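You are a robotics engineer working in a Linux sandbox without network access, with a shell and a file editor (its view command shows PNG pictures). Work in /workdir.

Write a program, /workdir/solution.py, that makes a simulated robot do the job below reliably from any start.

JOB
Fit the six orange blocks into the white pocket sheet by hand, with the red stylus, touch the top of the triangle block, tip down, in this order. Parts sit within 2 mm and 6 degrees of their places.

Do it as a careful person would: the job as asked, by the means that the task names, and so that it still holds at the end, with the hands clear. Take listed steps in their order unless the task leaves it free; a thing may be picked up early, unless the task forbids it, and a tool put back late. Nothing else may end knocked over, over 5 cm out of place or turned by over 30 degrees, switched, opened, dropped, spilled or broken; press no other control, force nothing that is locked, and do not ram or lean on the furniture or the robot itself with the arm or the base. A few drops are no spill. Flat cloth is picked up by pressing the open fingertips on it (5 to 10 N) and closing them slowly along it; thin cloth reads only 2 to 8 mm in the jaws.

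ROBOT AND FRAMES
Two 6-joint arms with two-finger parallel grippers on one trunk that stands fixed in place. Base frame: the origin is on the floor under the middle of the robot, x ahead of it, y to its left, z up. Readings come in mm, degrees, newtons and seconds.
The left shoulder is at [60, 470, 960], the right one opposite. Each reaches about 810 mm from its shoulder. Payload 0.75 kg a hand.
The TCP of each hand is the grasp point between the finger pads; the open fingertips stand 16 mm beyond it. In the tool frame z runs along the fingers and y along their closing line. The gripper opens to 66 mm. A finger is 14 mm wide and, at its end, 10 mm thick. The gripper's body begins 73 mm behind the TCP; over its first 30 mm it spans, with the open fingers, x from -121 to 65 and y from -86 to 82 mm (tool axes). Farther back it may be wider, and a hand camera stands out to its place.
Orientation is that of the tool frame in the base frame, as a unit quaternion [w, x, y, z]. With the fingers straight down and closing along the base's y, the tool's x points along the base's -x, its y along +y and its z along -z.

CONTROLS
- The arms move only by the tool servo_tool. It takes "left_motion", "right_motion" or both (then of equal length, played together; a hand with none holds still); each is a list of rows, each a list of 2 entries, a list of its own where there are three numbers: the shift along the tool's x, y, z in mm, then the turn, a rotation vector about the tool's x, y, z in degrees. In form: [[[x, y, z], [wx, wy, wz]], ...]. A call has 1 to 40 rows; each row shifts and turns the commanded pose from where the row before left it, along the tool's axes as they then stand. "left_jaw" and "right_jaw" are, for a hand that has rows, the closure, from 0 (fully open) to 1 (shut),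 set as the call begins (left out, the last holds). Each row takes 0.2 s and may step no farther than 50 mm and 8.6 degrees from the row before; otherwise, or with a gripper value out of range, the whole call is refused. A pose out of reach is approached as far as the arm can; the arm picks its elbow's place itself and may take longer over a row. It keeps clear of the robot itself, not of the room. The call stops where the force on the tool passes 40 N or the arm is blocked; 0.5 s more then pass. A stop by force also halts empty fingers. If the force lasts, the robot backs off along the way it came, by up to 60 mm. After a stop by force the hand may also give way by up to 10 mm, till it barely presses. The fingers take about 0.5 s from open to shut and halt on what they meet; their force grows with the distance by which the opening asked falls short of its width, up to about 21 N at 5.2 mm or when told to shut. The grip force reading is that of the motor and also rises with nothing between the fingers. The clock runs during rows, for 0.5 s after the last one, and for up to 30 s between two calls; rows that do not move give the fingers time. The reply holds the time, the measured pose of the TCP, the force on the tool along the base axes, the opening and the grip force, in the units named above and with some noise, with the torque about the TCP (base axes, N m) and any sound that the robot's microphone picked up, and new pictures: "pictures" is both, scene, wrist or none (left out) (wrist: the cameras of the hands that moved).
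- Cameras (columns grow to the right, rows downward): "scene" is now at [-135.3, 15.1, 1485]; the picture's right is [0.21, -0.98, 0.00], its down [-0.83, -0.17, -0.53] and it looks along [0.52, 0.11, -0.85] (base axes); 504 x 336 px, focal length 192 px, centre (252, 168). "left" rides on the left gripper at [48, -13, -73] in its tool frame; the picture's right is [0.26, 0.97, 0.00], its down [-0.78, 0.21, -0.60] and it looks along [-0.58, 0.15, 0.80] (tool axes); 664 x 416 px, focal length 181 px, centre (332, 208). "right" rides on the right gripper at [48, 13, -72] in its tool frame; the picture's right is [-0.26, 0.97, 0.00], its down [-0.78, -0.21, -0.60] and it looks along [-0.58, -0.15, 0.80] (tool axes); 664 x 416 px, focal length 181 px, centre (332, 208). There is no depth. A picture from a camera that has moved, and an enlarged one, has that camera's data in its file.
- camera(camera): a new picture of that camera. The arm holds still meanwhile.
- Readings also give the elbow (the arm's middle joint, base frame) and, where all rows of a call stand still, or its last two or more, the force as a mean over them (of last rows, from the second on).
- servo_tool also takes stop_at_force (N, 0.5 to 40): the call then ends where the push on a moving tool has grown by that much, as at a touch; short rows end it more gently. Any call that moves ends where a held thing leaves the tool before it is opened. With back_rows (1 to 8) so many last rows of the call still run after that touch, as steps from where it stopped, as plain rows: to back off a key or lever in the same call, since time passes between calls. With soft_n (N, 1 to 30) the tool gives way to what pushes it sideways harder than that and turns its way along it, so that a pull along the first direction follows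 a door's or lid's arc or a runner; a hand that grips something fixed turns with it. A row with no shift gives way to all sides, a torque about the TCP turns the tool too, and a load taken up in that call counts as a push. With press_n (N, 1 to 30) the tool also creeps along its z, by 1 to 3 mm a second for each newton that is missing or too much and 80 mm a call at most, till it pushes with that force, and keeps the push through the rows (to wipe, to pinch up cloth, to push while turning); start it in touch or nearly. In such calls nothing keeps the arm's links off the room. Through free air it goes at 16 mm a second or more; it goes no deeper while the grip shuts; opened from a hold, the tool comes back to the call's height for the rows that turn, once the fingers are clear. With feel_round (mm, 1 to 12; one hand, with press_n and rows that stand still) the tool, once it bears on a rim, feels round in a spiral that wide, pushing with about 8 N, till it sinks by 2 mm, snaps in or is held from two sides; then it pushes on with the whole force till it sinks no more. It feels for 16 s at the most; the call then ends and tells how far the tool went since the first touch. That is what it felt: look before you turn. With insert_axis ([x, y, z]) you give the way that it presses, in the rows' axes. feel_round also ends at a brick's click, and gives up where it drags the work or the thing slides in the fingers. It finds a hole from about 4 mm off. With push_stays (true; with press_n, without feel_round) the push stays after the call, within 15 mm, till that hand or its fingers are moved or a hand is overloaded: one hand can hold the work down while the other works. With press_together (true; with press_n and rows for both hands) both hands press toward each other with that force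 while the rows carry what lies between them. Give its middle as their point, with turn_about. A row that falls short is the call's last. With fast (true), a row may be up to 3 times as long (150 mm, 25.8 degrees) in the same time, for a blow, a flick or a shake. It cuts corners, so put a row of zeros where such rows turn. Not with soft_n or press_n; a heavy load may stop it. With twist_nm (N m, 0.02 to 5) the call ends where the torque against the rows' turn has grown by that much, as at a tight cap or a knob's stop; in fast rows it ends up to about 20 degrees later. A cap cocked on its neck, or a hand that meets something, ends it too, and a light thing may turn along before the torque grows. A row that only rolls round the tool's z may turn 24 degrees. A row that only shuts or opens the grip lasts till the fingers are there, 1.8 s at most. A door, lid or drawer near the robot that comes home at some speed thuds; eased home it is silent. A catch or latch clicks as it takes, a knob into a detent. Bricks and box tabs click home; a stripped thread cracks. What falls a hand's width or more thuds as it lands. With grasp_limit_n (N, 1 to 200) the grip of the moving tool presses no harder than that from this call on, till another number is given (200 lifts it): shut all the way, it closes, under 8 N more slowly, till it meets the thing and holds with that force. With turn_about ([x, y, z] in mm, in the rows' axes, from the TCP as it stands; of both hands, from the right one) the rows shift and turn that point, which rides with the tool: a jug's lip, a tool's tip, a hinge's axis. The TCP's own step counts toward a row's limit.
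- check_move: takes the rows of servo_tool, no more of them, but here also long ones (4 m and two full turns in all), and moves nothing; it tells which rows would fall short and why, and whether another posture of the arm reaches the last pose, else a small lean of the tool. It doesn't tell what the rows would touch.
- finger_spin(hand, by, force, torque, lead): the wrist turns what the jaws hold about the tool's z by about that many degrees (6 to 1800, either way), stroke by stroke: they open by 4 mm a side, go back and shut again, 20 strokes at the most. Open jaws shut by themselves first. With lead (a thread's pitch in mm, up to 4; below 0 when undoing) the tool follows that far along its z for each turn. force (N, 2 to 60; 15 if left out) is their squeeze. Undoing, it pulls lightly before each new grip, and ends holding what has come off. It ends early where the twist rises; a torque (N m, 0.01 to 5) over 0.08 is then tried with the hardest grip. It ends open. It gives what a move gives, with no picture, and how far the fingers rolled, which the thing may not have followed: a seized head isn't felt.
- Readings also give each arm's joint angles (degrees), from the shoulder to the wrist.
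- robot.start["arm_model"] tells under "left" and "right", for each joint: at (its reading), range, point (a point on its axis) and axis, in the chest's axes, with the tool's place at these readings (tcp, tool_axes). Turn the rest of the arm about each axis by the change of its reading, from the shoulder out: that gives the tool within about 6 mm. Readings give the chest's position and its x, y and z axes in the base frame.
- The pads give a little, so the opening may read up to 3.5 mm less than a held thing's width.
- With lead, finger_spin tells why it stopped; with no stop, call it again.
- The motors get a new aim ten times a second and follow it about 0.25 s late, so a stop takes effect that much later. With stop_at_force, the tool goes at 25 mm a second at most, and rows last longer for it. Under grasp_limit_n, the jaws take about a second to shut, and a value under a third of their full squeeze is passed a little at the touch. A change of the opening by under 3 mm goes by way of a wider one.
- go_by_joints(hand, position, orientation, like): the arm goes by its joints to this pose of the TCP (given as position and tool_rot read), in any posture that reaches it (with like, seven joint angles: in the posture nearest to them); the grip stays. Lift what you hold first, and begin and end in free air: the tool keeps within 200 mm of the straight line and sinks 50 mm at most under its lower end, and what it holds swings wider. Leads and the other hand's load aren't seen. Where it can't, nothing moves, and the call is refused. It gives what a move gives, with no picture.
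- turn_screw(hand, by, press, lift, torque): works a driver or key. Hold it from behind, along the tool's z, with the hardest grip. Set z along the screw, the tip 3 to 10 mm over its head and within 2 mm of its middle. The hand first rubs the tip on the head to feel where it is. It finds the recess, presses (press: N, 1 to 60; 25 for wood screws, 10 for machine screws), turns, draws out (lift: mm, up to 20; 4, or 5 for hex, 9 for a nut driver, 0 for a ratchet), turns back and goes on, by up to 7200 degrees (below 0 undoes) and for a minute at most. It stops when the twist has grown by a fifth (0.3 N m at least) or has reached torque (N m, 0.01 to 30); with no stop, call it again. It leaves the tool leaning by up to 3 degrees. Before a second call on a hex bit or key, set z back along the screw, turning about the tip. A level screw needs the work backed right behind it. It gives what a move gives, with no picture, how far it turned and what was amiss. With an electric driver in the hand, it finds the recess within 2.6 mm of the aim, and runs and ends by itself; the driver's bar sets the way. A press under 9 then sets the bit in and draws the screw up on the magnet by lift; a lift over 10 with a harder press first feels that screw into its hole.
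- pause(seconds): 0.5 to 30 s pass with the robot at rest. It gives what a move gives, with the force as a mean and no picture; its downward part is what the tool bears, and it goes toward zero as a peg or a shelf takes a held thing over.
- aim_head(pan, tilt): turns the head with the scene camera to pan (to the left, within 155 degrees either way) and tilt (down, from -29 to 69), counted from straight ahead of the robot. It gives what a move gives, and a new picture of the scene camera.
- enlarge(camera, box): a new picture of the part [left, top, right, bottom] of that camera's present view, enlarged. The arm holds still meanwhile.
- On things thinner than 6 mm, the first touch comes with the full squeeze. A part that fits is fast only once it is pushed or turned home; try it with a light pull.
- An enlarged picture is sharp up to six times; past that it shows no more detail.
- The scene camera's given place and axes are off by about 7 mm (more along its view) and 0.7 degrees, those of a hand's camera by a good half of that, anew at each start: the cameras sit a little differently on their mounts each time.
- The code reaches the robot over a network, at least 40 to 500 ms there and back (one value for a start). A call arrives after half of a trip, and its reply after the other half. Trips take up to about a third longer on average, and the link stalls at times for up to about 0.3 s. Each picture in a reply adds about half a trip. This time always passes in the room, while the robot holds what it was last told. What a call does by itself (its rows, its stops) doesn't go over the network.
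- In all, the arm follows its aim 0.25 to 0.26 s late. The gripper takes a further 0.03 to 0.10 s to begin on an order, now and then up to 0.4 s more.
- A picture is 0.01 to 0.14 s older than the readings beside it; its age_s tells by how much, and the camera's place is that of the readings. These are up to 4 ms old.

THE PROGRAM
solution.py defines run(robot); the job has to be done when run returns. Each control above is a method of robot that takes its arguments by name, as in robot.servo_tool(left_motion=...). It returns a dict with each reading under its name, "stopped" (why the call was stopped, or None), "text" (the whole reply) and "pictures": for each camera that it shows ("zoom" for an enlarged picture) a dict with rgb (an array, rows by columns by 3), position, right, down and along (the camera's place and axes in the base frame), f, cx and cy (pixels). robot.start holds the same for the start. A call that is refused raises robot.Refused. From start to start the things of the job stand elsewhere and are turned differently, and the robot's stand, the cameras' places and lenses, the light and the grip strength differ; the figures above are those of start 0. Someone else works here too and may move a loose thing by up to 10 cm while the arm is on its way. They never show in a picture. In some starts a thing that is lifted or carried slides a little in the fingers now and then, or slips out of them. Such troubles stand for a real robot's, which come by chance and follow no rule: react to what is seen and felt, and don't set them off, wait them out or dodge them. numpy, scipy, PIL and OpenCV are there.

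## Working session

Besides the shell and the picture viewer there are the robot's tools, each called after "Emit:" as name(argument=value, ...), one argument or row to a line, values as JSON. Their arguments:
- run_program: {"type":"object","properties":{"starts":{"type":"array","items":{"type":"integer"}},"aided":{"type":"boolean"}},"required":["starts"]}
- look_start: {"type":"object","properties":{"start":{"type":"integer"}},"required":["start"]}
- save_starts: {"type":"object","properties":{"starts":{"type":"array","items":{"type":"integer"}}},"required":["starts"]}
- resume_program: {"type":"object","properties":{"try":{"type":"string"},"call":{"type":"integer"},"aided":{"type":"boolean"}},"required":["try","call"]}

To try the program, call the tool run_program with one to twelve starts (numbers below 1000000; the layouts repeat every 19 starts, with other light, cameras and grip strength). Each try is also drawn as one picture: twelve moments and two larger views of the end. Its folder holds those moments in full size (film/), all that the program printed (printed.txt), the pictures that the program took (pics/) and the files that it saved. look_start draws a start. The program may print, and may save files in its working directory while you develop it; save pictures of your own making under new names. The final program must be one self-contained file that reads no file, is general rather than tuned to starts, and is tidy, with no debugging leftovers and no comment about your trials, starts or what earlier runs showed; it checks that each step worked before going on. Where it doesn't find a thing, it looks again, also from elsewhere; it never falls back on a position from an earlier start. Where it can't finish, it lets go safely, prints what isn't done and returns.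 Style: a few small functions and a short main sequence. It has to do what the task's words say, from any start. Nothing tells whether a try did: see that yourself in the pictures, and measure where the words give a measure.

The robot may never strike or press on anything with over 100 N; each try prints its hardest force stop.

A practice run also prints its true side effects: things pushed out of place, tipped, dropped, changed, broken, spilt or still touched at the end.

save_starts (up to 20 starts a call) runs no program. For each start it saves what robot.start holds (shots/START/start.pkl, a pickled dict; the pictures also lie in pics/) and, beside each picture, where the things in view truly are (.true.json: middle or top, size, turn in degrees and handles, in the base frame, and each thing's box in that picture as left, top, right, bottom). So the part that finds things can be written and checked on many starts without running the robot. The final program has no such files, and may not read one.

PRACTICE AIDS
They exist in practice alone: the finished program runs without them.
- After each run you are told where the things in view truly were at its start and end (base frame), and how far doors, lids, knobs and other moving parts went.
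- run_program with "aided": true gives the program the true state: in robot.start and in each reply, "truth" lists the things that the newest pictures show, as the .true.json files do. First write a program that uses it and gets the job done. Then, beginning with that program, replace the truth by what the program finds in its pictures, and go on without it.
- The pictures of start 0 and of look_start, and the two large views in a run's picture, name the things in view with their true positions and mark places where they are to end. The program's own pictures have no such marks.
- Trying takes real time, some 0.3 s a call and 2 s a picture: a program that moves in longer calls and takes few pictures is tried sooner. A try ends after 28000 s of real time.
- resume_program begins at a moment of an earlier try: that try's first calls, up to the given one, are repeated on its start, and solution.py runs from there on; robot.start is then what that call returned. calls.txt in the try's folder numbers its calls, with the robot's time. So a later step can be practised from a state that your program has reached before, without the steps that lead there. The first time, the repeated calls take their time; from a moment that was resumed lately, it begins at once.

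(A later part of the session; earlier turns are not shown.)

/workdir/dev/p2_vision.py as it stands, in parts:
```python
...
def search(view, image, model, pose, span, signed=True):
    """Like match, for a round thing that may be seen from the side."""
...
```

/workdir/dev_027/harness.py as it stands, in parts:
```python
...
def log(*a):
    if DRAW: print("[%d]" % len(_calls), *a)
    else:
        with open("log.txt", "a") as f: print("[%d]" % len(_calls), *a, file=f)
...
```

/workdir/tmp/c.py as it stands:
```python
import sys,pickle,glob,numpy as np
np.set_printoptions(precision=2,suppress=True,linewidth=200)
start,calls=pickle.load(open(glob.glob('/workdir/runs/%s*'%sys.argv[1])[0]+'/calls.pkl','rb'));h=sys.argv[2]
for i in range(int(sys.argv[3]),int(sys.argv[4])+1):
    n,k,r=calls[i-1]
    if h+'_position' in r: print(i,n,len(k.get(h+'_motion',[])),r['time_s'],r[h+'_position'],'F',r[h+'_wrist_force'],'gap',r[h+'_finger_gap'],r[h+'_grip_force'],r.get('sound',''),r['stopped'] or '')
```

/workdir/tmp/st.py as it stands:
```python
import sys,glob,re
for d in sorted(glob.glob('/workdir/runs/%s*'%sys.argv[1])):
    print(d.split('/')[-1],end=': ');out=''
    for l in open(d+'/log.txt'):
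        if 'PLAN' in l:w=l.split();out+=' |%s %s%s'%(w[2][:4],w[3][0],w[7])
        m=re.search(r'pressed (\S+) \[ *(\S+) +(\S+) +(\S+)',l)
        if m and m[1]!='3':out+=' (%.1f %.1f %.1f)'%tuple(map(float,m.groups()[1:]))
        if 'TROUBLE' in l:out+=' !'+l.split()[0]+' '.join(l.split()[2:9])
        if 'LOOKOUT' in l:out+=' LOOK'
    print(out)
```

Emit:
run_program(
  starts=[19,20,21,22,23,24,25,26],
)

```text
start 19: the program ran to its end; ended at 478 s after 299 calls; force stops 0; side effects: none; picture: runs/028_start19/film.png
truly, at the start (base frame, mm): square block middle [512.0, -99.0, 759.0], turned -34.0 degrees; triangle block middle [381.0, -107.0, 763.0], turned -105.0 degrees; semicircle block middle [393.0, 22.0, 763.0], turned -85.0 degrees; pentagon block middle [463.0, 13.0, 763.0], turned -102.0 degrees; diamond block middle [384.0, -42.0, 763.0], turned -13.0 degrees; trapezoid block middle [466.0, -209.0, 759.0], turned 134.0 degrees; red stylus middle [547.0, 34.0, 808.0], turned -83.0 degrees; block tray middle [418.0, -46.0, 754.0], turned -97.0 degrees; pocket sheet middle [455.0, 195.0, 756.0], turned -90.0 degrees; stylus stand middle [547.0, 34.0, 772.0], turned -83.0 degrees; power switch middle [623.0, -73.0, 805.0], turned to 12.0 degrees (shut -12.0, open 12.0); right latch lever middle [621.0, 5.0, 822.0], turned to -0.0 degrees (shut 0.0, open 110.0); carrying handle middle [619.0, 165.0, 789.0], turned to -0.0 degrees (shut 0.0, open 90.0); stop button rim middle [689.0, -96.0, 854.0], turned to -0.0 degrees (shut 0.0, open 50.0); emergency stop button middle [689.0, -96.0, 854.0], slid to -0.0 (shut 0.0, open 4.0); left latch lever middle [621.0, 325.0, 822.0], turned to -0.0 degrees (shut 0.0, open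 110.0)
truly, at the end (base frame, mm): square block middle [417.0, 264.0, 765.0], turned 147.0 degrees; triangle block middle [495.0, 197.0, 765.0], turned -66.0 degrees; semicircle block middle [491.0, 123.0, 765.0], turned -127.0 degrees; pentagon block middle [416.0, 124.0, 765.0], turned 75.0 degrees; diamond block middle [490.0, 264.0, 765.0], turned -37.0 degrees; trapezoid block middle [418.0, 194.0, 765.0], turned -62.0 degrees; red stylus middle [548.0, 34.0, 808.0], turned -80.0 degrees; left latch lever middle [621.0, 325.0, 822.0], turned to -0.0 degrees (shut 0.0, open 110.0); left latch loop middle [621.0, 325.0, 809.0], turned to 0.0 degrees (shut 0.0, open 170.0); pocket sheet middle [454.0, 194.0, 756.0], turned -90.0 degrees; touch pointer middle [635.0, -525.0, 755.0], turned -90.0 degrees
truly, parts that move: power switch turns from -12 (shut) to 12 (open) degrees: 12 at the start, 12 to 12 on the way, 12 at the end; right latch lever turns from 0 (shut) to 110 (open) degrees: -0 at the start, -0 to -0 on the way, -0 at the end; carrying handle turns from 0 (shut) to 90 (open) degrees: -0 at the start, -0 to -0 on the way, -0 at the end; stop button rim turns from 0 (shut) to 50 (open) degrees: -0 at the start, -0 to -0 on the way, -0 at the end; emergency stop button slides from 0 (shut) to 4 (open) mm: -0 at the start, -0 to -0 on the way, -0 at the end; left latch lever turns from 0 (shut) to 110 (open) degrees: -0 at the start, -0 to -0 on the way, -0 at the end; left latch loop turns from 0 (shut) to 170 (open) degrees: 0 at the start, 0 to 0 on the way, 0 at the end; right latch loop turns from 0 (shut) to 170 (open) degrees: 0 at the start, 0 to 0 on the way, 0 at the end
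Trouble: the trapezoid block is not where it was seen
Done.
real time 884 s, calls 299, pictures 122

start 20: the program ran to its end; ended at 481 s after 315 calls; force stops 0; side effects: none; picture: runs/028_start20/film.png
truly, at the start (base frame, mm): square block middle [482.0, -48.0, 763.0], turned -90.0 degrees; triangle block middle [347.0, -161.0, 759.0], turned -136.0 degrees; semicircle block middle [421.0, 24.0, 763.0], turned -84.0 degrees; pentagon block middle [491.0, 16.0, 763.0], turned -101.0 degrees; diamond block middle [322.0, 22.0, 759.0], turned 108.0 degrees; trapezoid block middle [428.0, -208.0, 759.0], turned 16.0 degrees; red stylus middle [581.0, -42.0, 808.0], turned -100.0 degrees; pocket sheet middle [455.0, 195.0, 756.0], turned -90.0 degrees; block tray middle [448.0, -44.0, 754.0], turned -96.0 degrees; left latch lever middle [621.0, 325.0, 822.0], turned to -0.0 degrees (shut 0.0, open 110.0); carrying handle middle [619.0, 165.0, 789.0], turned to -0.0 degrees (shut 0.0, open 90.0); left latch loop middle [621.0, 325.0, 809.0], turned to 0.0 degrees (shut 0.0, open 170.0); right latch lever middle [621.0, 5.0, 822.0], turned to -0.0 degrees (shut 0.0, open 110.0); right latch loop middle [621.0, 5.0, 809.0], turned to 0.0 degrees (shut 0.0, open 170.0); power switch middle [623.0, -73.0, 805.0], turned to 12.0 degrees (shut -12.0, open 12.0); stylus stand middle [581.0, -42.0, 772.0], turned -100.0 degrees
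truly, at the end (base frame, mm): square block middle [421.0, 266.0, 765.0], turned -123.0 degrees; triangle block middle [491.0, 190.0, 765.0], turned 174.0 degrees; semicircle block middle [493.0, 125.0, 765.0], turned -128.0 degrees; pentagon block middle [422.0, 126.0, 765.0], turned -70.0 degrees; diamond block middle [492.0, 266.0, 765.0], turned 142.0 degrees; trapezoid block middle [420.0, 196.0, 765.0], turned -62.0 degrees; red stylus middle [582.0, -42.0, 808.0], turned -101.0 degrees; left latch lever middle [621.0, 325.0, 822.0], turned to -0.0 degrees (shut 0.0, open 110.0); left latch loop middle [621.0, 325.0, 809.0], turned to 0.0 degrees (shut 0.0, open 170.0); pocket sheet middle [456.0, 196.0, 756.0], turned -90.0 degrees; touch pointer middle [635.0, -525.0, 755.0], turned -90.0 degrees
truly, parts that move: left latch lever turns from 0 (shut) to 110 (open) degrees: -0 at the start, -0 to -0 on the way, -0 at the end; carrying handle turns from 0 (shut) to 90 (open) degrees: -0 at the start, -0 to -0 on the way, -0 at the end; left latch loop turns from 0 (shut) to 170 (open) degrees: 0 at the start, 0 to 0 on the way, 0 at the end; right latch lever turns from 0 (shut) to 110 (open) degrees: -0 at the start, -0 to -0 on the way, -0 at the end; right latch loop turns from 0 (shut) to 170 (open) degrees: 0 at the start, 0 to 0 on the way, 0 at the end; power switch turns from -12 (shut) to 12 (open) degrees: 12 at the start, 12 to 12 on the way, 12 at the end; stop button rim turns from 0 (shut) to 50 (open) degrees: -0 at the start, -0 to -0 on the way, -0 at the end; emergency stop button slides from 0 (shut) to 4 (open) mm: -0 at the start, -0 to -0 on the way, -0 at the end
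Done.
real time 893 s, calls 315, pictures 131

start 21: the program ran to its end; ended at 518 s after 318 calls; force stops 0; side effects: none; picture: runs/028_start21/film.png
truly, at the start (base frame, mm): square block middle [471.0, -141.0, 763.0], turned -85.0 degrees; triangle block middle [331.0, -167.0, 759.0], turned 167.0 degrees; semicircle block middle [324.0, -94.0, 759.0], turned 96.0 degrees; pentagon block middle [473.0, -77.0, 763.0], turned -96.0 degrees; diamond block middle [401.0, -140.0, 763.0], turned -7.0 degrees; trapezoid block middle [446.0, -207.0, 763.0], turned 9.0 degrees; red stylus middle [559.0, -64.0, 808.0], turned -101.0 degrees; block tray middle [436.0, -140.0, 754.0], turned -91.0 degrees; pocket sheet middle [455.0, 95.0, 756.0], turned -90.0 degrees; power switch middle [623.0, -173.0, 805.0], turned to 12.0 degrees (shut -12.0, open 12.0); right latch lever middle [621.0, -95.0, 822.0], turned to -0.0 degrees (shut 0.0, open 110.0); stylus stand middle [559.0, -64.0, 772.0], turned -101.0 degrees; right latch loop middle [621.0, -95.0, 809.0], turned to 0.0 degrees (shut 0.0, open 170.0); stop button rim middle [689.0, -196.0, 854.0], turned to -0.0 degrees (shut 0.0, open 50.0); emergency stop button middle [689.0, -196.0, 854.0], slid to -0.0 (shut 0.0, open 4.0); carrying handle middle [619.0, 65.0, 789.0], turned to -0.0 degrees (shut 0.0, open 90.0)
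truly, at the end (base frame, mm): square block middle [419.0, 164.0, 765.0], turned 57.0 degrees; triangle block middle [490.0, 89.0, 765.0], turned 174.0 degrees; semicircle block middle [491.0, 23.0, 765.0], turned -128.0 degrees; pentagon block middle [420.0, 25.0, 765.0], turned -70.0 degrees; diamond block middle [491.0, 164.0, 765.0], turned 142.0 degrees; trapezoid block middle [418.0, 95.0, 765.0], turned -63.0 degrees; red stylus middle [560.0, -64.0, 808.0], turned -101.0 degrees; block tray middle [436.0, -140.0, 754.0], turned -91.0 degrees; left latch lever middle [621.0, 225.0, 822.0], turned to -0.0 degrees (shut 0.0, open 110.0)
truly, parts that move: power switch turns from -12 (shut) to 12 (open) degrees: 12 at the start, 12 to 12 on the way, 12 at the end; right latch lever turns from 0 (shut) to 110 (open) degrees: -0 at the start, -0 to -0 on the way, -0 at the end; right latch loop turns from 0 (shut) to 170 (open) degrees: 0 at the start, 0 to 0 on the way, 0 at the end; stop button rim turns from 0 (shut) to 50 (open) degrees: -0 at the start, -0 to -0 on the way, -0 at the end; emergency stop button slides from 0 (shut) to 4 (open) mm: -0 at the start, -0 to -0 on the way, -0 at the end; carrying handle turns from 0 (shut) to 90 (open) degrees: -0 at the start, -0 to -0 on the way, -0 at the end; left latch lever turns from 0 (shut) to 110 (open) degrees: -0 at the start, -0 to -0 on the way, -0 at the end; left latch loop turns from 0 (shut) to 170 (open) degrees: 0 at the start, 0 to 0 on the way, 0 at the end
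Done.
real time 975 s, calls 318, pictures 128

start 22: the program ran to its end; ended at 499 s after 304 calls; force stops 0; side effects: none; picture: runs/028_start22/film.png
truly, at the start (base frame, mm): square block middle [418.0, -111.0, 763.0], turned -85.0 degrees; triangle block middle [274.0, -245.0, 759.0], turned 153.0 degrees; semicircle block middle [343.0, -61.0, 763.0], turned -164.0 degrees; pentagon block middle [422.0, -47.0, 763.0], turned -96.0 degrees; diamond block middle [348.0, -110.0, 763.0], turned -7.0 degrees; trapezoid block middle [369.0, -229.0, 759.0], turned -41.0 degrees; red stylus middle [504.0, -24.0, 808.0], turned -84.0 degrees; pocket sheet middle [405.0, 145.0, 756.0], turned -90.0 degrees; block tray middle [383.0, -110.0, 754.0], turned -91.0 degrees; power switch middle [573.0, -123.0, 805.0], turned to 12.0 degrees (shut -12.0, open 12.0); right latch lever middle [571.0, -45.0, 822.0], turned to -0.0 degrees (shut 0.0, open 110.0); stop button rim middle [639.0, -146.0, 854.0], turned to -0.0 degrees (shut 0.0, open 50.0); emergency stop button middle [639.0, -146.0, 854.0], slid to -0.0 (shut 0.0, open 4.0); right latch loop middle [571.0, -45.0, 809.0], turned to 0.0 degrees (shut 0.0, open 170.0); carrying handle middle [569.0, 115.0, 789.0], turned to -0.0 degrees (shut 0.0, open 90.0); stylus stand middle [504.0, -24.0, 772.0], turned -84.0 degrees
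truly, at the end (base frame, mm): square block middle [367.0, 215.0, 765.0], turned -123.0 degrees; triangle block middle [439.0, 139.0, 765.0], turned 174.0 degrees; semicircle block middle [440.0, 73.0, 765.0], turned -128.0 degrees; pentagon block middle [369.0, 75.0, 765.0], turned -70.0 degrees; diamond block middle [439.0, 215.0, 765.0], turned -38.0 degrees; trapezoid block middle [368.0, 144.0, 765.0], turned -62.0 degrees; red stylus middle [506.0, -23.0, 808.0], turned -81.0 degrees; left latch lever middle [571.0, 275.0, 822.0], turned to -0.0 degrees (shut 0.0, open 110.0); left latch loop middle [571.0, 275.0, 809.0], turned to 0.0 degrees (shut 0.0, open 170.0); touch pointer middle [585.0, -575.0, 755.0], turned -90.0 degrees; save key middle [636.0, -421.0, 776.0], slid to -0.0 (shut 0.0, open 3.0); calibrate key middle [636.0, -387.0, 776.0], slid to -0.0 (shut 0.0, open 3.0); teach key middle [636.0, -353.0, 776.0], slid to -0.0 (shut 0.0, open 3.0); memory stick middle [644.0, -473.0, 754.0], turned -82.0 degrees; vision keypad middle [650.0, -370.0, 762.0], turned -90.0 degrees; pocket sheet middle [403.0, 144.0, 756.0], turned -90.0 degrees
truly, parts that move: power switch turns from -12 (shut) to 12 (open) degrees: 12 at the start, 12 to 12 on the way, 12 at the end; right latch lever turns from 0 (shut) to 110 (open) degrees: -0 at the start, -0 to -0 on the way, -0 at the end; stop button rim turns from 0 (shut) to 50 (open) degrees: -0 at the start, -0 to -0 on the way, -0 at the end; emergency stop button slides from 0 (shut) to 4 (open) mm: -0 at the start, -0 to -0 on the way, -0 at the end; right latch loop turns from 0 (shut) to 170 (open) degrees: 0 at the start, 0 to 0 on the way, 0 at the end; carrying handle turns from 0 (shut) to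 90 (open) degrees: -0 at the start, -0 to -0 on the way, -0 at the end; left latch lever turns from 0 (shut) to 110 (open) degrees: -0 at the start, -0 to -0 on the way, -0 at the end; left latch loop turns from 0 (shut) to 170 (open) degrees: 0 at the start, 0 to 0 on the way, 0 at the end
Done.
real time 935 s, calls 304, pictures 126

start 23: the program ran to its end; ended at 489 s after 308 calls; force stops 0; side effects: none; picture: runs/028_start23/film.png
truly, at the start (base frame, mm): square block middle [428.0, -189.0, 759.0], turned 106.0 degrees; triangle block middle [333.0, -313.0, 759.0], turned -33.0 degrees; semicircle block middle [228.0, -117.0, 759.0], turned -88.0 degrees; pentagon block middle [371.0, -103.0, 763.0], turned 97.0 degrees; diamond block middle [295.0, -145.0, 763.0], turned -6.0 degrees; trapezoid block middle [365.0, -209.0, 763.0], turned -104.0 degrees; red stylus middle [466.0, -119.0, 808.0], turned -92.0 degrees; pocket sheet middle [355.0, 95.0, 756.0], turned -90.0 degrees; carrying handle middle [519.0, 65.0, 789.0], turned to -0.0 degrees (shut 0.0, open 90.0); right latch lever middle [521.0, -95.0, 822.0], turned to -0.0 degrees (shut 0.0, open 110.0); right latch loop middle [521.0, -95.0, 809.0], turned to 0.0 degrees (shut 0.0, open 170.0); left latch lever middle [521.0, 225.0, 822.0], turned to -0.0 degrees (shut 0.0, open 110.0); block tray middle [330.0, -145.0, 754.0], turned -90.0 degrees; stylus stand middle [466.0, -119.0, 772.0], turned -92.0 degrees; power switch middle [523.0, -173.0, 805.0], turned to 12.0 degrees (shut -12.0, open 12.0); stop button rim middle [589.0, -196.0, 854.0], turned to -0.0 degrees (shut 0.0, open 50.0)
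truly, at the end (base frame, mm): square block middle [318.0, 160.0, 765.0], turned 147.0 degrees; triangle block middle [395.0, 92.0, 765.0], turned -66.0 degrees; semicircle block middle [391.0, 19.0, 765.0], turned -128.0 degrees; pentagon block middle [317.0, 17.0, 765.0], turned 146.0 degrees; diamond block middle [389.0, 159.0, 765.0], turned 142.0 degrees; trapezoid block middle [318.0, 89.0, 765.0], turned -62.0 degrees; red stylus middle [468.0, -119.0, 808.0], turned -94.0 degrees; save key middle [586.0, -471.0, 776.0], slid to -0.0 (shut 0.0, open 3.0); left latch lever middle [521.0, 225.0, 822.0], turned to -0.0 degrees (shut 0.0, open 110.0); touch pointer middle [535.0, -625.0, 755.0], turned -90.0 degrees; vision keypad middle [600.0, -420.0, 762.0], turned -90.0 degrees; memory stick middle [594.0, -523.0, 754.0], turned -82.0 degrees; keypad cord middle [582.0, -300.0, 760.0]; stop button rim middle [589.0, -196.0, 854.0], turned to -0.0 degrees (shut 0.0, open 50.0); emergency stop button middle [589.0, -196.0, 854.0], slid to -0.0 (shut 0.0, open 4.0); power switch middle [523.0, -173.0, 805.0], turned to 12.0 degrees (shut -12.0, open 12.0)
truly, parts that move: carrying handle turns from 0 (shut) to 90 (open) degrees: -0 at the start, -0 to -0 on the way, -0 at the end; right latch lever turns from 0 (shut) to 110 (open) degrees: -0 at the start, -0 to -0 on the way, -0 at the end; right latch loop turns from 0 (shut) to 170 (open) degrees: 0 at the start, 0 to 0 on the way, 0 at the end; left latch lever turns from 0 (shut) to 110 (open) degrees: -0 at the start, -0 to -0 on the way, -0 at the end; power switch turns from -12 (shut) to 12 (open) degrees: 12 at the start, 12 to 12 on the way, 12 at the end; stop button rim turns from 0 (shut) to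 50 (open) degrees: -0 at the start, -0 to -0 on the way, -0 at the end; capture key slides from 0 (shut) to 3 (open) mm: -0 at the start, -0 to -0 on the way, -0 at the end; teach key slides from 0 (shut) to 3 (open) mm: -0 at the start, -0 to -0 on the way, -0 at the end
Done.
real time 940 s, calls 308, pictures 123

start 24: the program ran to its end; ended at 590 s after 318 calls; force stops 0; side effects: none; picture: runs/028_start24/film.png
truly, at the start (base frame, mm): square block middle [446.0, -95.0, 763.0], turned -88.0 degrees; triangle block middle [515.0, -235.0, 759.0], turned 89.0 degrees; semicircle block middle [364.0, -11.0, 763.0], turned -73.0 degrees; pentagon block middle [452.0, -32.0, 763.0], turned -99.0 degrees; diamond block middle [376.0, -91.0, 763.0], turned -10.0 degrees; trapezoid block middle [562.0, -142.0, 759.0], turned 172.0 degrees; red stylus middle [575.0, -42.0, 808.0], turned -89.0 degrees; pocket sheet middle [455.0, 145.0, 756.0], turned -90.0 degrees; block tray middle [411.0, -93.0, 754.0], turned -94.0 degrees; carrying handle middle [619.0, 115.0, 789.0], turned to -0.0 degrees (shut 0.0, open 90.0); left latch lever middle [621.0, 275.0, 822.0], turned to -0.0 degrees (shut 0.0, open 110.0); left latch loop middle [621.0, 275.0, 809.0], turned to 0.0 degrees (shut 0.0, open 170.0); right latch lever middle [621.0, -45.0, 822.0], turned to -0.0 degrees (shut 0.0, open 110.0); stylus stand middle [575.0, -42.0, 772.0], turned -89.0 degrees; power switch middle [623.0, -123.0, 805.0], turned to 12.0 degrees (shut -12.0, open 12.0); right latch loop middle [621.0, -45.0, 809.0], turned to 0.0 degrees (shut 0.0, open 170.0)
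truly, at the end (base frame, mm): square block middle [419.0, 215.0, 765.0], turned -123.0 degrees; triangle block middle [486.0, 148.0, 765.0], turned 54.0 degrees; semicircle block middle [492.0, 74.0, 765.0], turned -128.0 degrees; pentagon block middle [421.0, 75.0, 765.0], turned -70.0 degrees; diamond block middle [492.0, 214.0, 765.0], turned -38.0 degrees; trapezoid block middle [420.0, 145.0, 765.0], turned -62.0 degrees; red stylus middle [577.0, -41.0, 808.0], turned -80.0 degrees; left latch lever middle [621.0, 275.0, 822.0], turned to -0.0 degrees (shut 0.0, open 110.0); left latch loop middle [621.0, 275.0, 809.0], turned to 0.0 degrees (shut 0.0, open 170.0); touch pointer middle [635.0, -575.0, 755.0], turned -90.0 degrees; pocket sheet middle [455.0, 145.0, 756.0], turned -90.0 degrees
truly, parts that move: carrying handle turns from 0 (shut) to 90 (open) degrees: -0 at the start, -0 to -0 on the way, -0 at the end; left latch lever turns from 0 (shut) to 110 (open) degrees: -0 at the start, -0 to -0 on the way, -0 at the end; left latch loop turns from 0 (shut) to 170 (open) degrees: 0 at the start, 0 to 0 on the way, 0 at the end; right latch lever turns from 0 (shut) to 110 (open) degrees: -0 at the start, -0 to -0 on the way, -0 at the end; power switch turns from -12 (shut) to 12 (open) degrees: 12 at the start, 12 to 12 on the way, 12 at the end; right latch loop turns from 0 (shut) to 170 (open) degrees: 0 at the start, 0 to 0 on the way, 0 at the end; stop button rim turns from 0 (shut) to 50 (open) degrees: -0 at the start, -0 to -0 on the way, -0 at the end; emergency stop button slides from 0 (shut) to 4 (open) mm: -0 at the start, -0 to -0 on the way, -0 at the end
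Done.
real time 1009 s, calls 318, pictures 126

start 25: the program ran to its end; ended at 543 s after 329 calls; force stops 0; side effects: none; picture: runs/028_start25/film.png
truly, at the start (base frame, mm): square block middle [451.0, -95.0, 763.0], turned -108.0 degrees; triangle block middle [405.0, -157.0, 763.0], turned -99.0 degrees; semicircle block middle [403.0, -28.0, 763.0], turned -79.0 degrees; pentagon block middle [473.0, -29.0, 763.0], turned -96.0 degrees; diamond block middle [338.0, -69.0, 759.0], turned -129.0 degrees; trapezoid block middle [528.0, -239.0, 759.0], turned -143.0 degrees; red stylus middle [579.0, -82.0, 808.0], turned -88.0 degrees; pocket sheet middle [455.0, 145.0, 756.0], turned -90.0 degrees; block tray middle [435.0, -93.0, 754.0], turned -91.0 degrees; power switch middle [623.0, -123.0, 805.0], turned to 12.0 degrees (shut -12.0, open 12.0); stylus stand middle [579.0, -82.0, 772.0], turned -88.0 degrees; stop button rim middle [689.0, -146.0, 854.0], turned to -0.0 degrees (shut 0.0, open 50.0); emergency stop button middle [689.0, -146.0, 854.0], slid to -0.0 (shut 0.0, open 4.0); right latch lever middle [621.0, -45.0, 822.0], turned to -0.0 degrees (shut 0.0, open 110.0); carrying handle middle [619.0, 115.0, 789.0], turned to -0.0 degrees (shut 0.0, open 90.0); left latch lever middle [621.0, 275.0, 822.0], turned to -0.0 degrees (shut 0.0, open 110.0)
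truly, at the end (base frame, mm): square block middle [417.0, 213.0, 765.0], turned 58.0 degrees; triangle block middle [494.0, 147.0, 765.0], turned -66.0 degrees; semicircle block middle [490.0, 73.0, 765.0], turned -128.0 degrees; pentagon block middle [420.0, 74.0, 765.0], turned -70.0 degrees; diamond block middle [489.0, 214.0, 765.0], turned -38.0 degrees; trapezoid block middle [417.0, 144.0, 765.0], turned -61.0 degrees; red stylus middle [577.0, -81.0, 808.0], turned -82.0 degrees; left latch lever middle [621.0, 275.0, 822.0], turned to -0.0 degrees (shut 0.0, open 110.0); left latch loop middle [621.0, 275.0, 809.0], turned to 0.0 degrees (shut 0.0, open 170.0); touch pointer middle [635.0, -575.0, 755.0], turned -90.0 degrees
truly, parts that move: power switch turns from -12 (shut) to 12 (open) degrees: 12 at the start, 12 to 12 on the way, 12 at the end; stop button rim turns from 0 (shut) to 50 (open) degrees: -0 at the start, -0 to -0 on the way, -0 at the end; emergency stop button slides from 0 (shut) to 4 (open) mm: -0 at the start, -0 to -0 on the way, -0 at the end; right latch lever turns from 0 (shut) to 110 (open) degrees: -0 at the start, -0 to -0 on the way, -0 at the end; carrying handle turns from 0 (shut) to 90 (open) degrees: -0 at the start, -0 to -0 on the way, -0 at the end; left latch lever turns from 0 (shut) to 110 (open) degrees: -0 at the start, -0 to -0 on the way, -0 at the end; capture key slides from 0 (shut) to 3 (open) mm: -0 at the start, -0 to -0 on the way, -0 at the end; teach key slides from 0 (shut) to 3 (open) mm: -0 at the start, -0 to -0 on the way, -0 at the end
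Trouble: the pentagon block is not where it was seen
Done.
real time 978 s, calls 329, pictures 133

start 26: the program ran to its end; ended at 481 s after 293 calls; force stops 0; side effects: none; picture: runs/028_start26/film.png
truly, at the start (base frame, mm): square block middle [415.0, -45.0, 763.0], turned -84.0 degrees; triangle block middle [273.0, -14.0, 759.0], turned 29.0 degrees; semicircle block middle [346.0, 19.0, 763.0], turned -78.0 degrees; pentagon block middle [417.0, 19.0, 763.0], turned -95.0 degrees; diamond block middle [345.0, -45.0, 763.0], turned -6.0 degrees; trapezoid block middle [403.0, -213.0, 759.0], turned -138.0 degrees; red stylus middle [524.0, -28.0, 808.0], turned -90.0 degrees; pocket sheet middle [405.0, 195.0, 756.0], turned -90.0 degrees; block tray middle [380.0, -45.0, 754.0], turned -90.0 degrees; power switch middle [573.0, -73.0, 805.0], turned to 12.0 degrees (shut -12.0, open 12.0); right latch lever middle [571.0, 5.0, 822.0], turned to -0.0 degrees (shut 0.0, open 110.0); stylus stand middle [524.0, -29.0, 772.0], turned -90.0 degrees; carrying handle middle [569.0, 165.0, 789.0], turned to -0.0 degrees (shut 0.0, open 90.0); stop button rim middle [639.0, -96.0, 854.0], turned to -0.0 degrees (shut 0.0, open 50.0); emergency stop button middle [639.0, -96.0, 854.0], slid to -0.0 (shut 0.0, open 4.0); left latch lever middle [571.0, 325.0, 822.0], turned to -0.0 degrees (shut 0.0, open 110.0)
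truly, at the end (base frame, mm): square block middle [369.0, 270.0, 765.0], turned 57.0 degrees; triangle block middle [437.0, 203.0, 765.0], turned 54.0 degrees; semicircle block middle [442.0, 129.0, 765.0], turned -128.0 degrees; pentagon block middle [370.0, 131.0, 765.0], turned -70.0 degrees; diamond block middle [441.0, 269.0, 765.0], turned -38.0 degrees; trapezoid block middle [369.0, 199.0, 765.0], turned -62.0 degrees; red stylus middle [524.0, -27.0, 808.0], turned -87.0 degrees; left latch lever middle [571.0, 325.0, 822.0], turned to -0.0 degrees (shut 0.0, open 110.0); left latch loop middle [571.0, 325.0, 809.0], turned to 0.0 degrees (shut 0.0, open 170.0); touch pointer middle [585.0, -525.0, 755.0], turned -90.0 degrees; pocket sheet middle [405.0, 199.0, 756.0], turned -90.0 degrees; memory stick middle [644.0, -423.0, 754.0], turned -82.0 degrees
truly, parts that move: power switch turns from -12 (shut) to 12 (open) degrees: 12 at the start, 12 to 12 on the way, 12 at the end; right latch lever turns from 0 (shut) to 110 (open) degrees: -0 at the start, -0 to -0 on the way, -0 at the end; carrying handle turns from 0 (shut) to 90 (open) degrees: -0 at the start, -0 to -0 on the way, -0 at the end; stop button rim turns from 0 (shut) to 50 (open) degrees: -0 at the start, -0 to -0 on the way, -0 at the end; emergency stop button slides from 0 (shut) to 4 (open) mm: -0 at the start, -0 to -0 on the way, -0 at the end; left latch lever turns from 0 (shut) to 110 (open) degrees: -0 at the start, -0 to -0 on the way, -0 at the end; left latch loop turns from 0 (shut) to 170 (open) degrees: 0 at the start, 0 to 0 on the way, 0 at the end; save key slides from 0 (shut) to 3 (open) mm: -0 at the start, -0 to -0 on the way, -0 at the end
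Done.
real time 913 s, calls 293, pictures 114
```

```bash
cd /workdir; python3 tmp/st.py 028; for s in 23 26; do grep -h "survey:\|PLAN" runs/028_start$s/log.txt | cut -c1-75; echo; done; ls runs/028_start23 runs/028_start23/film
```

```text
028_start19:  |diam l8 (-0.0 -0.8 -0.4) |pent l8 (-0.2 -0.2 -0.5) |semi l16 (-1.8 -0.4 -0.2) |tria l24 (0.6 0.6 -1.2) |trap r0 ![148]the trapezoid block is not where it |squa r8 |squa l0 (0.9 1.0 -0.9) |trap r0 |trap l0 (-0.3 0.8 -1.0) |styl l32 (1.6 -1.2 -2.6) (3.1 -2.1 -3.0) (-0.8 0.5 0.5) (1.4 0.7 1.7)
028_start20:  |diam l0 (1.1 -0.4 -0.6) |semi l0 (-0.2 -1.2 -0.8) |pent l16 (0.3 -1.1 0.1) |tria r0 |tria l8 (0.5 -0.5 -0.8) |trap r0 |trap l8 (1.1 1.0 4.0) (-0.4 0.5 -0.4) |squa r8 |squa l8 (0.2 -0.6 -0.2) |styl l48 (1.9 -1.9 -0.2) (0.5 0.7 0.3) (0.3 0.3 -0.2)
028_start21:  |pent r8 (0.4 0.3 -0.9) |trap r24 (-0.7 0.4 4.2) (0.4 0.7 -0.6) |semi r24 (-0.5 -0.8 -0.8) |diam r8 |diam l0 (0.4 0.7 -0.7) |tria r8 |tria l0 (-1.1 -0.1 3.4) (-0.7 0.2 2.8) |squa r8 |squa l0 (0.1 -0.5 -0.9) |styl r40 (1.1 0.3 -0.2) (-0.5 0.9 -0.3) (1.1 1.6 1.2)
028_start22:  |pent r16 (1.2 -0.1 -0.9) |diam l24 (0.1 0.1 -0.4) |semi r24 (-1.0 -0.7 -1.1) |tria r0 |tria l8 (0.8 -0.7 -1.0) |squa r0 |squa l8 (-0.4 -0.3 -0.3) |trap r0 |trap l8 (0.7 1.0 -0.8) |styl l32 (1.8 -1.0 -0.9) (-0.0 0.2 -0.5) (1.6 -0.6 2.5)
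028_start23:  |pent r0 (-0.2 1.1 -0.5) |trap r8 (-0.0 -0.9 -0.3) |tria r24 (0.1 0.4 -0.3) |semi r0 (0.0 -0.3 -0.9) |diam r0 |diam l0 (-0.1 0.1 -0.1) |squa r8 |squa l0 (-0.1 -1.1 3.9) (-0.3 -0.3 2.6) |styl r28 (-0.4 2.3 -0.8) (-1.3 -1.1 2.3) (5.7 7.4 13.8)
028_start24:  |semi l0 (-1.4 -0.6 -0.2) |pent l16 (-0.6 -0.3 -0.9) |diam l16 (-0.0 0.5 -0.6) |squa r0 |squa l8 (-0.0 -0.3 -0.4) |tria r0 |tria l8 (0.1 -0.1 -0.8) |trap r32 |trap l0 (0.8 1.0 -0.6) |styl l48 (0.9 -0.3 -2.0) (0.1 -0.3 1.2) (0.5 -0.8 0.8)
028_start25:  |semi l8 (-0.6 0.2 0.3) |pent l16 ![64]the pentagon block is not where it |pent l8 (0.1 -0.5 -1.3) |diam l8 (-0.9 -0.7 -0.7) |tria r0 |tria l8 (1.0 0.2 -1.8) |squa r0 |squa l8 (-0.6 -0.4 -0.8) |trap r0 |trap l8 (-0.2 0.4 -1.2) |styl r52 (2.5 -0.4 -0.2) (-0.1 0.9 -0.4) (0.2 0.3 0.9)
028_start26:  |pent l0 (0.0 -0.3 -0.9) |tria l0 (0.7 -0.5 -1.1) |semi l0 (0.6 1.9 5.2) (-0.8 0.2 4.1) (-1.1 -0.4 -0.7) |diam l8 (1.1 -0.0 -0.7) |squa l16 (0.5 -1.9 4.1) (-0.6 -0.3 -0.7) |trap r0 |trap l0 (-0.1 1.1 -0.1) |styl l32 (1.5 -0.6 -2.0) (0.3 -0.8 3.5) (0.3 0.3 2.3)
[10] survey: sheet [357.19  91.67 760.09] -90.59 seated [] loose ['diamond'
[34] survey: sheet [357.12  91.71 760.09] -90.56 seated [] loose ['diamond'
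[34] PLAN pentagon right cost 0.2 tilt 0 [320.44  22.07 754.09] 
[66] survey: sheet [357.04  91.62 760.09] -90.58 seated ['pentagon'] loose 
[66] PLAN trapezoid right cost 2.4 tilt 8 [321.04  91.99 754.09] 
[99] survey: sheet [357.04  91.63 760.09] -90.58 seated ['pentagon', 'trape
[99] PLAN triangle right cost 5.2 tilt 24 [393.04  91.27 754.09] 
[129] survey: sheet [356.86  91.51 760.09] -90.60 seated ['pentagon', 'trap
[129] PLAN semicircle right cost 5.0 tilt 0 [392.12  21.14 754.09] 
[164] survey: sheet [356.86  91.51 760.09] -90.60 seated ['pentagon', 'semi
[164] PLAN diamond right cost 4.7 tilt 0 [278.5   57.33 760.09] relay
[188] survey: sheet [356.86  91.51 760.09] -90.61 seated ['pentagon', 'semi
[188] PLAN diamond left cost 0.4 tilt 0 [393.6  161.13 754.09] 
[217] survey: sheet [356.8   91.56 760.09] -90.58 seated ['diamond', 'penta
[217] PLAN square right cost 5.1 tilt 8 [278.46  57.34 760.09] relay
[240] survey: sheet [356.81  91.56 760.09] -90.58 seated ['diamond', 'penta
[240] PLAN square left cost 0.2 tilt 0 [321.51 161.92 754.09] 
[272] survey: sheet [355.7   86.02 760.09] -90.58 seated ['diamond', 'penta
[272] PLAN stylus right cost 0.7 tilt 28 [391.7   85.66 772.09] 
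[308] survey: sheet [355.71  86.06 760.09] -90.56 seated ['diamond', 'penta

[9] survey: sheet [396.16 190.95 764.85] -89.92 seated [] loose ['diamond',
[32] survey: sheet [396.15 190.94 764.85] -89.90 seated [] loose ['diamond'
[32] PLAN pentagon left cost 0.2 tilt 0 [360.27 120.88 758.85] 
[60] survey: sheet [396.15 190.94 764.85] -89.90 seated ['pentagon'] loose 
[60] PLAN triangle left cost 0.3 tilt 0 [432.15 191.01 758.85] 
[91] survey: sheet [396.15 190.94 764.85] -89.90 seated ['pentagon', 'trian
[91] PLAN semicircle left cost 0.5 tilt 0 [432.27 121.   758.85] 
[134] survey: sheet [396.24 190.86 764.85] -89.89 seated ['pentagon', 'semi
[134] PLAN diamond left cost 0.9 tilt 8 [432.1  260.93 758.85] 
[167] survey: sheet [396.2  190.85 764.85] -89.87 seated ['diamond', 'penta
[167] PLAN square left cost 2.8 tilt 16 [360.05 260.77 758.85] 
[200] survey: sheet [395.94 191.04 764.85] -89.85 seated ['diamond', 'penta
[200] PLAN trapezoid right cost 4.7 tilt 0 [372.01 -16.1  756.85] relay
[223] survey: sheet [395.94 191.04 764.85] -89.85 seated ['diamond', 'penta
[223] PLAN trapezoid left cost 0.3 tilt 0 [359.94 190.94 758.85] 
[253] survey: sheet [396.02 195.4  764.85] -90.03 seated ['diamond', 'penta
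[253] PLAN stylus left cost 0.7 tilt 32 [432.02 195.38 776.85] 
[293] survey: sheet [396.07 195.38 764.85] -90.03 seated ['diamond', 'penta

runs/028_start23:
calls.pkl
calls.txt
film
film.png
log.txt
pics
printed.txt
solution.py

runs/028_start23/film:
00_0s.png
01_20s.png
02_56s.png
03_81s.png
04_107s.png
05_136s.png
06_189s.png
07_234s.png
08_279s.png
09_338s.png
10_453s.png
11_489s.png
```

View /workdir/runs/028_start23/film.png

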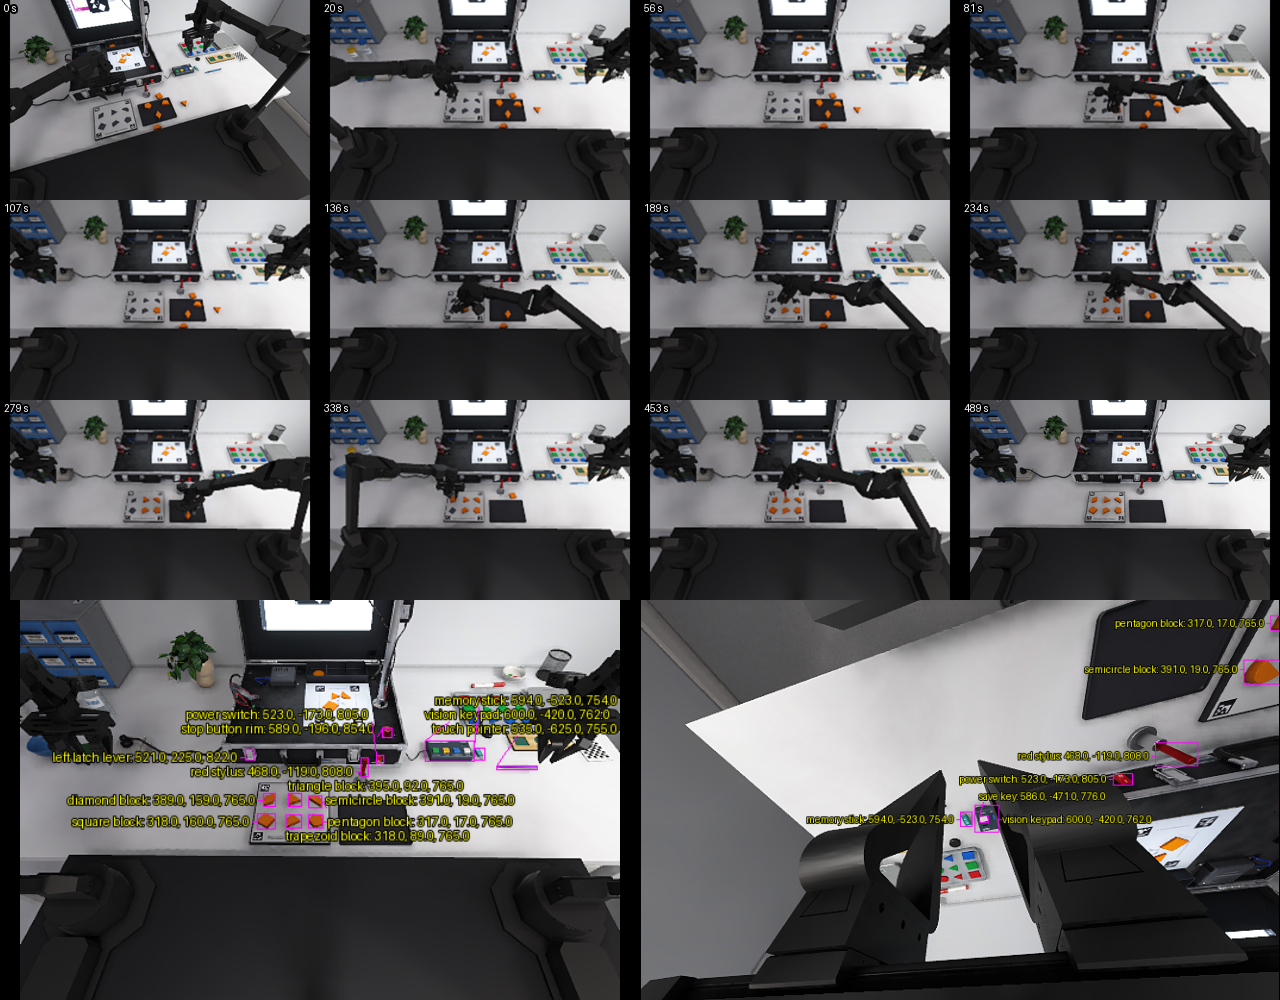

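```bash
cd /workdir; awk -F'[][]' '$2>=240 && $2<=268' runs/028_start23/log.txt | grep -v "sits?" | cut -c1-150 | sed -n 8,60p; python3 tmp/c.py 028_start23 left 250 268; echo;  awk -F'[][]' '$2>=226 && $2<=250' runs/028_start26/log.txt | grep -v "sits?" | cut -c1-150;  python3 tmp/c.py 028_start26 left 228 249
```

```text
[246]    settle 1.86 0.69 [-0.06  0.44 -0.67 -0.01  0.36 -0.04]
[247]   sunk [-1.54  3.66 -4.47]
[248]   gripped gap 32.8 of 34.0 [-0.65  3.82 -4.32]
[249]   held square 0.91 gap 32.8 [ 2.62 -0.67  0.43  0.   -0.03  0.06]
[253]   calib left share 0.97 [0.97 0.97 0.97] [-0.75  0.05  0.17] [ 0.01 -0.11  0.06]
[254]   held square 1.00 gap 32.8 [ 0.    0.13  0.05 -0.01 -0.05 -0.02]
[255]    settle 0.49 1.43 [-0.06 -0.11 -0.16  0.08  0.33 -0.29]
[256]   calib left share 0.97 [0.97 0.97 0.97] [-0.07  0.08  0.09] [0.03 0.   0.02]
[257]   held square 1.00 gap 32.8 [ 0.02 -0.01 -0.02  0.01 -0.05  0.02]
[258]    settle 0.58 1.61 [ 0.06  0.15  0.15 -0.21 -0.28  0.21]
[259]    settle 0.52 0.63 [-0.07 -0.18  0.17  0.04 -0.25  0.16]
[260]   pressed 2.5 [-0.12 -1.07  3.85 -0.16  0.01  0.07]
[262]   calib left share 0.98 [0.98 0.98 0.98] [-0.21  0.07  0.13] [-0.01  0.    0.02]
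[263]   held square 1.00 gap 32.8 [-0.    0.03  0.04  0.01 -0.03 -0.01]
[264]    settle 0.39 0.47 [ 0.13  0.14 -0.38 -0.45  0.59  0.35]
[265]   pressed 2.5 [-0.35 -0.27  2.64 -0.34  0.15  0.  ]
250 servo_tool 1 400.8 [281.3, 56.6, 805.2] F [0.3, 0.4, -2.0] gap 32.8 25.9  
251 servo_tool 4 402.2 [320.9, 162.2, 806.7] F [2.3, -3.4, -2.3] gap 32.8 25.8  
252 servo_tool 1 403.1 [319.2, 164.6, 804.7] F [-0.6, -0.3, 0.1] gap 32.8 26.6  
255 servo_tool 8 406.2 [319.6, 162.3, 786.5] F [0.5, -0.6, 1.0] gap 32.8 26.2  
258 servo_tool 8 409.6 [320.2, 161.4, 787.0] F [0.5, -0.8, 1.3] gap 32.8 25.4  
259 servo_tool 8 411.9 [319.9, 162.2, 784.7] F [-0.3, 0.8, 1.1] gap 32.8 25.9  
260 servo_tool 6 413.7 [320.3, 161.0, 779.7] F [-2.9, 2.7, 16.9] gap 32.8 26.4  
261 servo_tool 4 415.1 [319.9, 161.4, 788.7] F [0.3, -0.1, -2.2] gap 32.8 26.5  
264 servo_tool 8 418.4 [319.9, 161.9, 784.8] F [0.5, 0.4, 0.8] gap 32.8 25.8  
265 servo_tool 6 420.3 [319.6, 161.2, 778.3] F [-4.0, 3.6, 14.7] gap 32.8 25.9  
266 servo_tool 4 421.7 [320.8, 160.2, 778.3] F [-1.1, 2.4, 9.4] gap 43.7 0.0  
267 servo_tool 4 423.1 [321.1, 160.3, 808.8] F [-0.4, 0.8, -2.5] gap 43.9 0.1  
268 servo_tool 13 426.5 [305.9, 478.8, 1034.2] F [-0.7, -0.1, -1.9] gap 43.9 0.1  

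[226]   see trapezoid 0.93 [-0.99 -1.28  0.74] [ 0.07  0.   -0.44]
[227]    settle 1.05 3.13 [ 0.11 -0.56  0.49 -0.09  0.    0.1 ]
[228]   see trapezoid 0.84 [0.44 0.15 0.08] [-0.01 -0.08 -0.09]
[229]    settle 1.09 1.89 [-0.02  0.31 -0.25 -0.01 -0.18 -0.38]
[230]   sunk [-0.8   3.   -2.52]
[231]   gripped gap 39.4 of 40.9 [ 0.01  2.21 -2.53]
[232]   held trapezoid 0.96 gap 39.4 [-1.14  0.34  0.43  0.02  0.02  0.08]
[236]   calib left share 0.99 [0.99 0.99 0.99] [-0.37  0.22 -0.17] [-0.08 -0.16  0.12]
[237]   held trapezoid 0.98 gap 39.4 [-0.03  0.25 -0.72 -0.02  0.05 -0.04]
[238]    settle 1.70 2.59 [ 0.02 -0.3  -0.12  0.01  0.05 -0.2 ]
[239]   calib left share 0.98 [0.98 0.98 0.98] [0.01 0.17 0.15] [ 0.01 -0.04 -0.01]
[240]   held trapezoid 0.98 gap 39.4 [ 0.01 -0.09  0.14  0.05 -0.03 -0.06]
[241]    settle 1.33 1.30 [-0.02  0.1   0.15  0.13 -0.06  0.06]
[242]    settle 1.60 0.08 [-0.03  0.01 -0.01 -0.31 -0.29  0.01]
[243]    settle 1.34 0.21 [ 0.11  0.16 -0.36  0.13  0.39  0.08]
[244]    settle 2.42 0.68 [ 0.27  0.04  0.11 -0.09  0.21  0.38]
[245]    settle 2.48 0.19 [-0.25 -0.1   0.13 -0.1  -0.48 -0.47]
[246]   pressed 2.5 [-0.08  1.15 -0.12 -0.26 -0.22 -0.04]
229 servo_tool 7 370.8 [376.2, -15.7, 792.7] F [1.4, -0.5, 1.6] gap 54.9 0.1  
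230 servo_tool 6 372.7 [375.6, -13.5, 774.3] F [-2.0, 4.9, 1.1] gap 54.9 0.1  
231 servo_tool 4 374.2 [376.4, -14.3, 774.3] F [-1.2, 2.0, 0.2] gap 39.4 33.0  
233 servo_tool 2 375.9 [377.5, -15.2, 806.1] F [0.5, -1.3, -1.6] gap 39.4 33.0  
234 servo_tool 12 379.0 [369.1, 189.6, 805.9] F [2.3, -2.2, -1.0] gap 39.4 33.3  
235 servo_tool 1 379.9 [367.8, 190.8, 804.3] F [1.0, -0.2, 1.1] gap 39.4 32.8  
238 servo_tool 7 383.1 [365.9, 190.8, 787.2] F [-0.9, 0.5, 0.9] gap 39.4 32.9  
241 servo_tool 7 386.5 [367.9, 188.8, 788.3] F [0.2, -0.3, 0.4] gap 39.4 32.7  
242 servo_tool 7 388.6 [367.1, 191.2, 787.1] F [-1.3, 0.1, 1.5] gap 39.4 32.7  
243 servo_tool 7 390.8 [365.9, 189.4, 786.8] F [0.0, -1.0, 1.0] gap 39.4 33.0  
244 servo_tool 7 392.9 [367.2, 187.4, 787.7] F [1.0, -0.3, 1.1] gap 39.4 33.1  
245 servo_tool 7 395.0 [367.8, 192.0, 786.8] F [-0.4, -0.6, 0.7] gap 39.4 32.4  
246 servo_tool 6 396.9 [368.1, 190.5, 777.4] F [-0.8, 0.4, 10.3] gap 39.4 32.9  
247 servo_tool 4 398.3 [368.6, 189.6, 777.2] F [-1.5, 2.3, 3.3] gap 51.0 0.1  
248 servo_tool 4 399.9 [370.1, 187.7, 808.4] F [-0.1, -0.7, -2.3] gap 50.8 0.0  
249 servo_tool 13 403.2 [319.9, 474.9, 1029.7] F [-0.5, -0.9, -1.8] gap 50.8 0.0  
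```

```bash
cd /workdir; cat > tmp/sh.py <<'EOF'
import sys,glob,re,numpy as np
np.set_printoptions(precision=1,suppress=True,linewidth=200)
rows=[];G=[]
for pre in sys.argv[1:]:
  for d in sorted(glob.glob('/workdir/runs/%s*'%pre)):
    try:L=open(d+'/log.txt').readlines()
    except:continue
    last=None;plan=None;grip=None;pr=[]
    for l in L:
        if 'survey:' in l:
            w=np.array(re.findall(r'-?\d+\.\d*',l)[:4],float)
            if last is not None and plan: rows.append((np.hypot(*(w-last)[:2]),abs(w-last)[3],d[-11:],l.split()[0],plan,grip,pr))
            last=w;plan=None;grip=None;pr=[]
        if 'PLAN' in l:w=l.split();plan=w[2][:4]+' '+w[3][0]+w[7]+(' relay' if 'relay' in l else '')
        if 'gripped' in l:grip=np.array(re.findall(r'-?\d+\.\d*',l)[2:5],float);G.append(grip)
        m=re.search(r'pressed (\S+) \[ *(\S+) +(\S+) +(\S+)',l)
        if m:pr.append(tuple(round(float(x),1) for x in m.groups()[1:]))
v=np.array([r[0] for r in rows]);print(len(v),np.percentile(v,[50,75,90,95,100]))
for r in sorted(rows,key=lambda r:-r[0])[:14]:print('%.1f %.2f'%r[:2],*r[2:])
G=np.array(G);print('grip z',np.percentile(G[:,2],[0,2,10,25,50,75,90,100]),'xy',np.percentile(np.hypot(*G[:,:2].T),[50,90,98,100]))
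EOF
python3 tmp/sh.py 017 021 022 028
```

```text
207 [0.  0.2 1.1 2.1 5.7]
5.7 0.00 028_start23 [272] squa l0 [-0.7  3.8 -4.3] [(-0.1, -1.1, 3.9), (-0.3, -0.3, 2.6)]
4.4 0.18 028_start26 [253] trap l0 [ 0.   2.2 -2.5] [(-0.1, 1.1, -0.1)]
4.3 0.57 022_start15 [252] trap l0 [-1.8  2.  -3.2] [(0.0, 0.7, -0.4)]
4.1 0.19 021_start10 [90] semi l0 [-0.3  2.5 -1.8] [(-1.0, 0.4, -0.6)]
3.3 0.13 /017_start2 [78] pent r8 [0.7 1.7 0.4] [(2.3, -0.6, 3.9), (2.9, -1.5, 4.6), (1.8, -0.7, 3.9), (-0.8, 0.6, -0.7)]
3.3 0.64 /017_start2 [248] diam l0 [ 1.3  0.2 -0.9] [(-0.1, -0.3, -0.9)]
3.3 0.54 /017_start2 [376] tria l0 [-0.6  1.4 -3. ] [(0.8, 0.9, 4.3), (-0.6, -1.1, 1.6)]
2.2 0.31 /017_start2 [338] pent l0 [ 0.5  1.1 -1.2] [(0.0, -0.8, 3.8), (0.0, 0.6, -0.5)]
2.1 0.29 /017_start2 [146] trap r24 [-0.2 -0.4  0.5] [(-1.7, 2.1, 4.0), (-1.7, 0.9, 4.6), (-0.4, -0.1, -0.1)]
2.1 0.77 /017_start2 [197] squa l0 [-0.6  0.8 -1.6] [(0.1, -0.2, -0.4)]
2.1 0.16 017_start17 [238] squa l16 [ 0.7  0.7 -1.3] [(0.5, -2.8, 5.2), (-0.3, -0.3, -0.1)]
2.0 0.22 /021_start3 [107] diam l24 [ 1.  -0.2 -2.1] [(-2.5, 0.3, 4.4), (-2.4, 0.2, 4.2), (0.9, -0.1, -0.3)]
2.0 0.32 028_start19 [60] diam l8 [-0.   0.7 -3.2] [(-0.0, -0.8, -0.4)]
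1.8 0.05 017_start14 [287] pent r0 [-0.6  0.4 -0.5] [(0.2, 0.2, -0.6)]
grip z [-4.3 -3.1 -1.9 -1.2 -0.4  0.4  1.   4.8] xy [1.  2.1 2.7 4.1]
```

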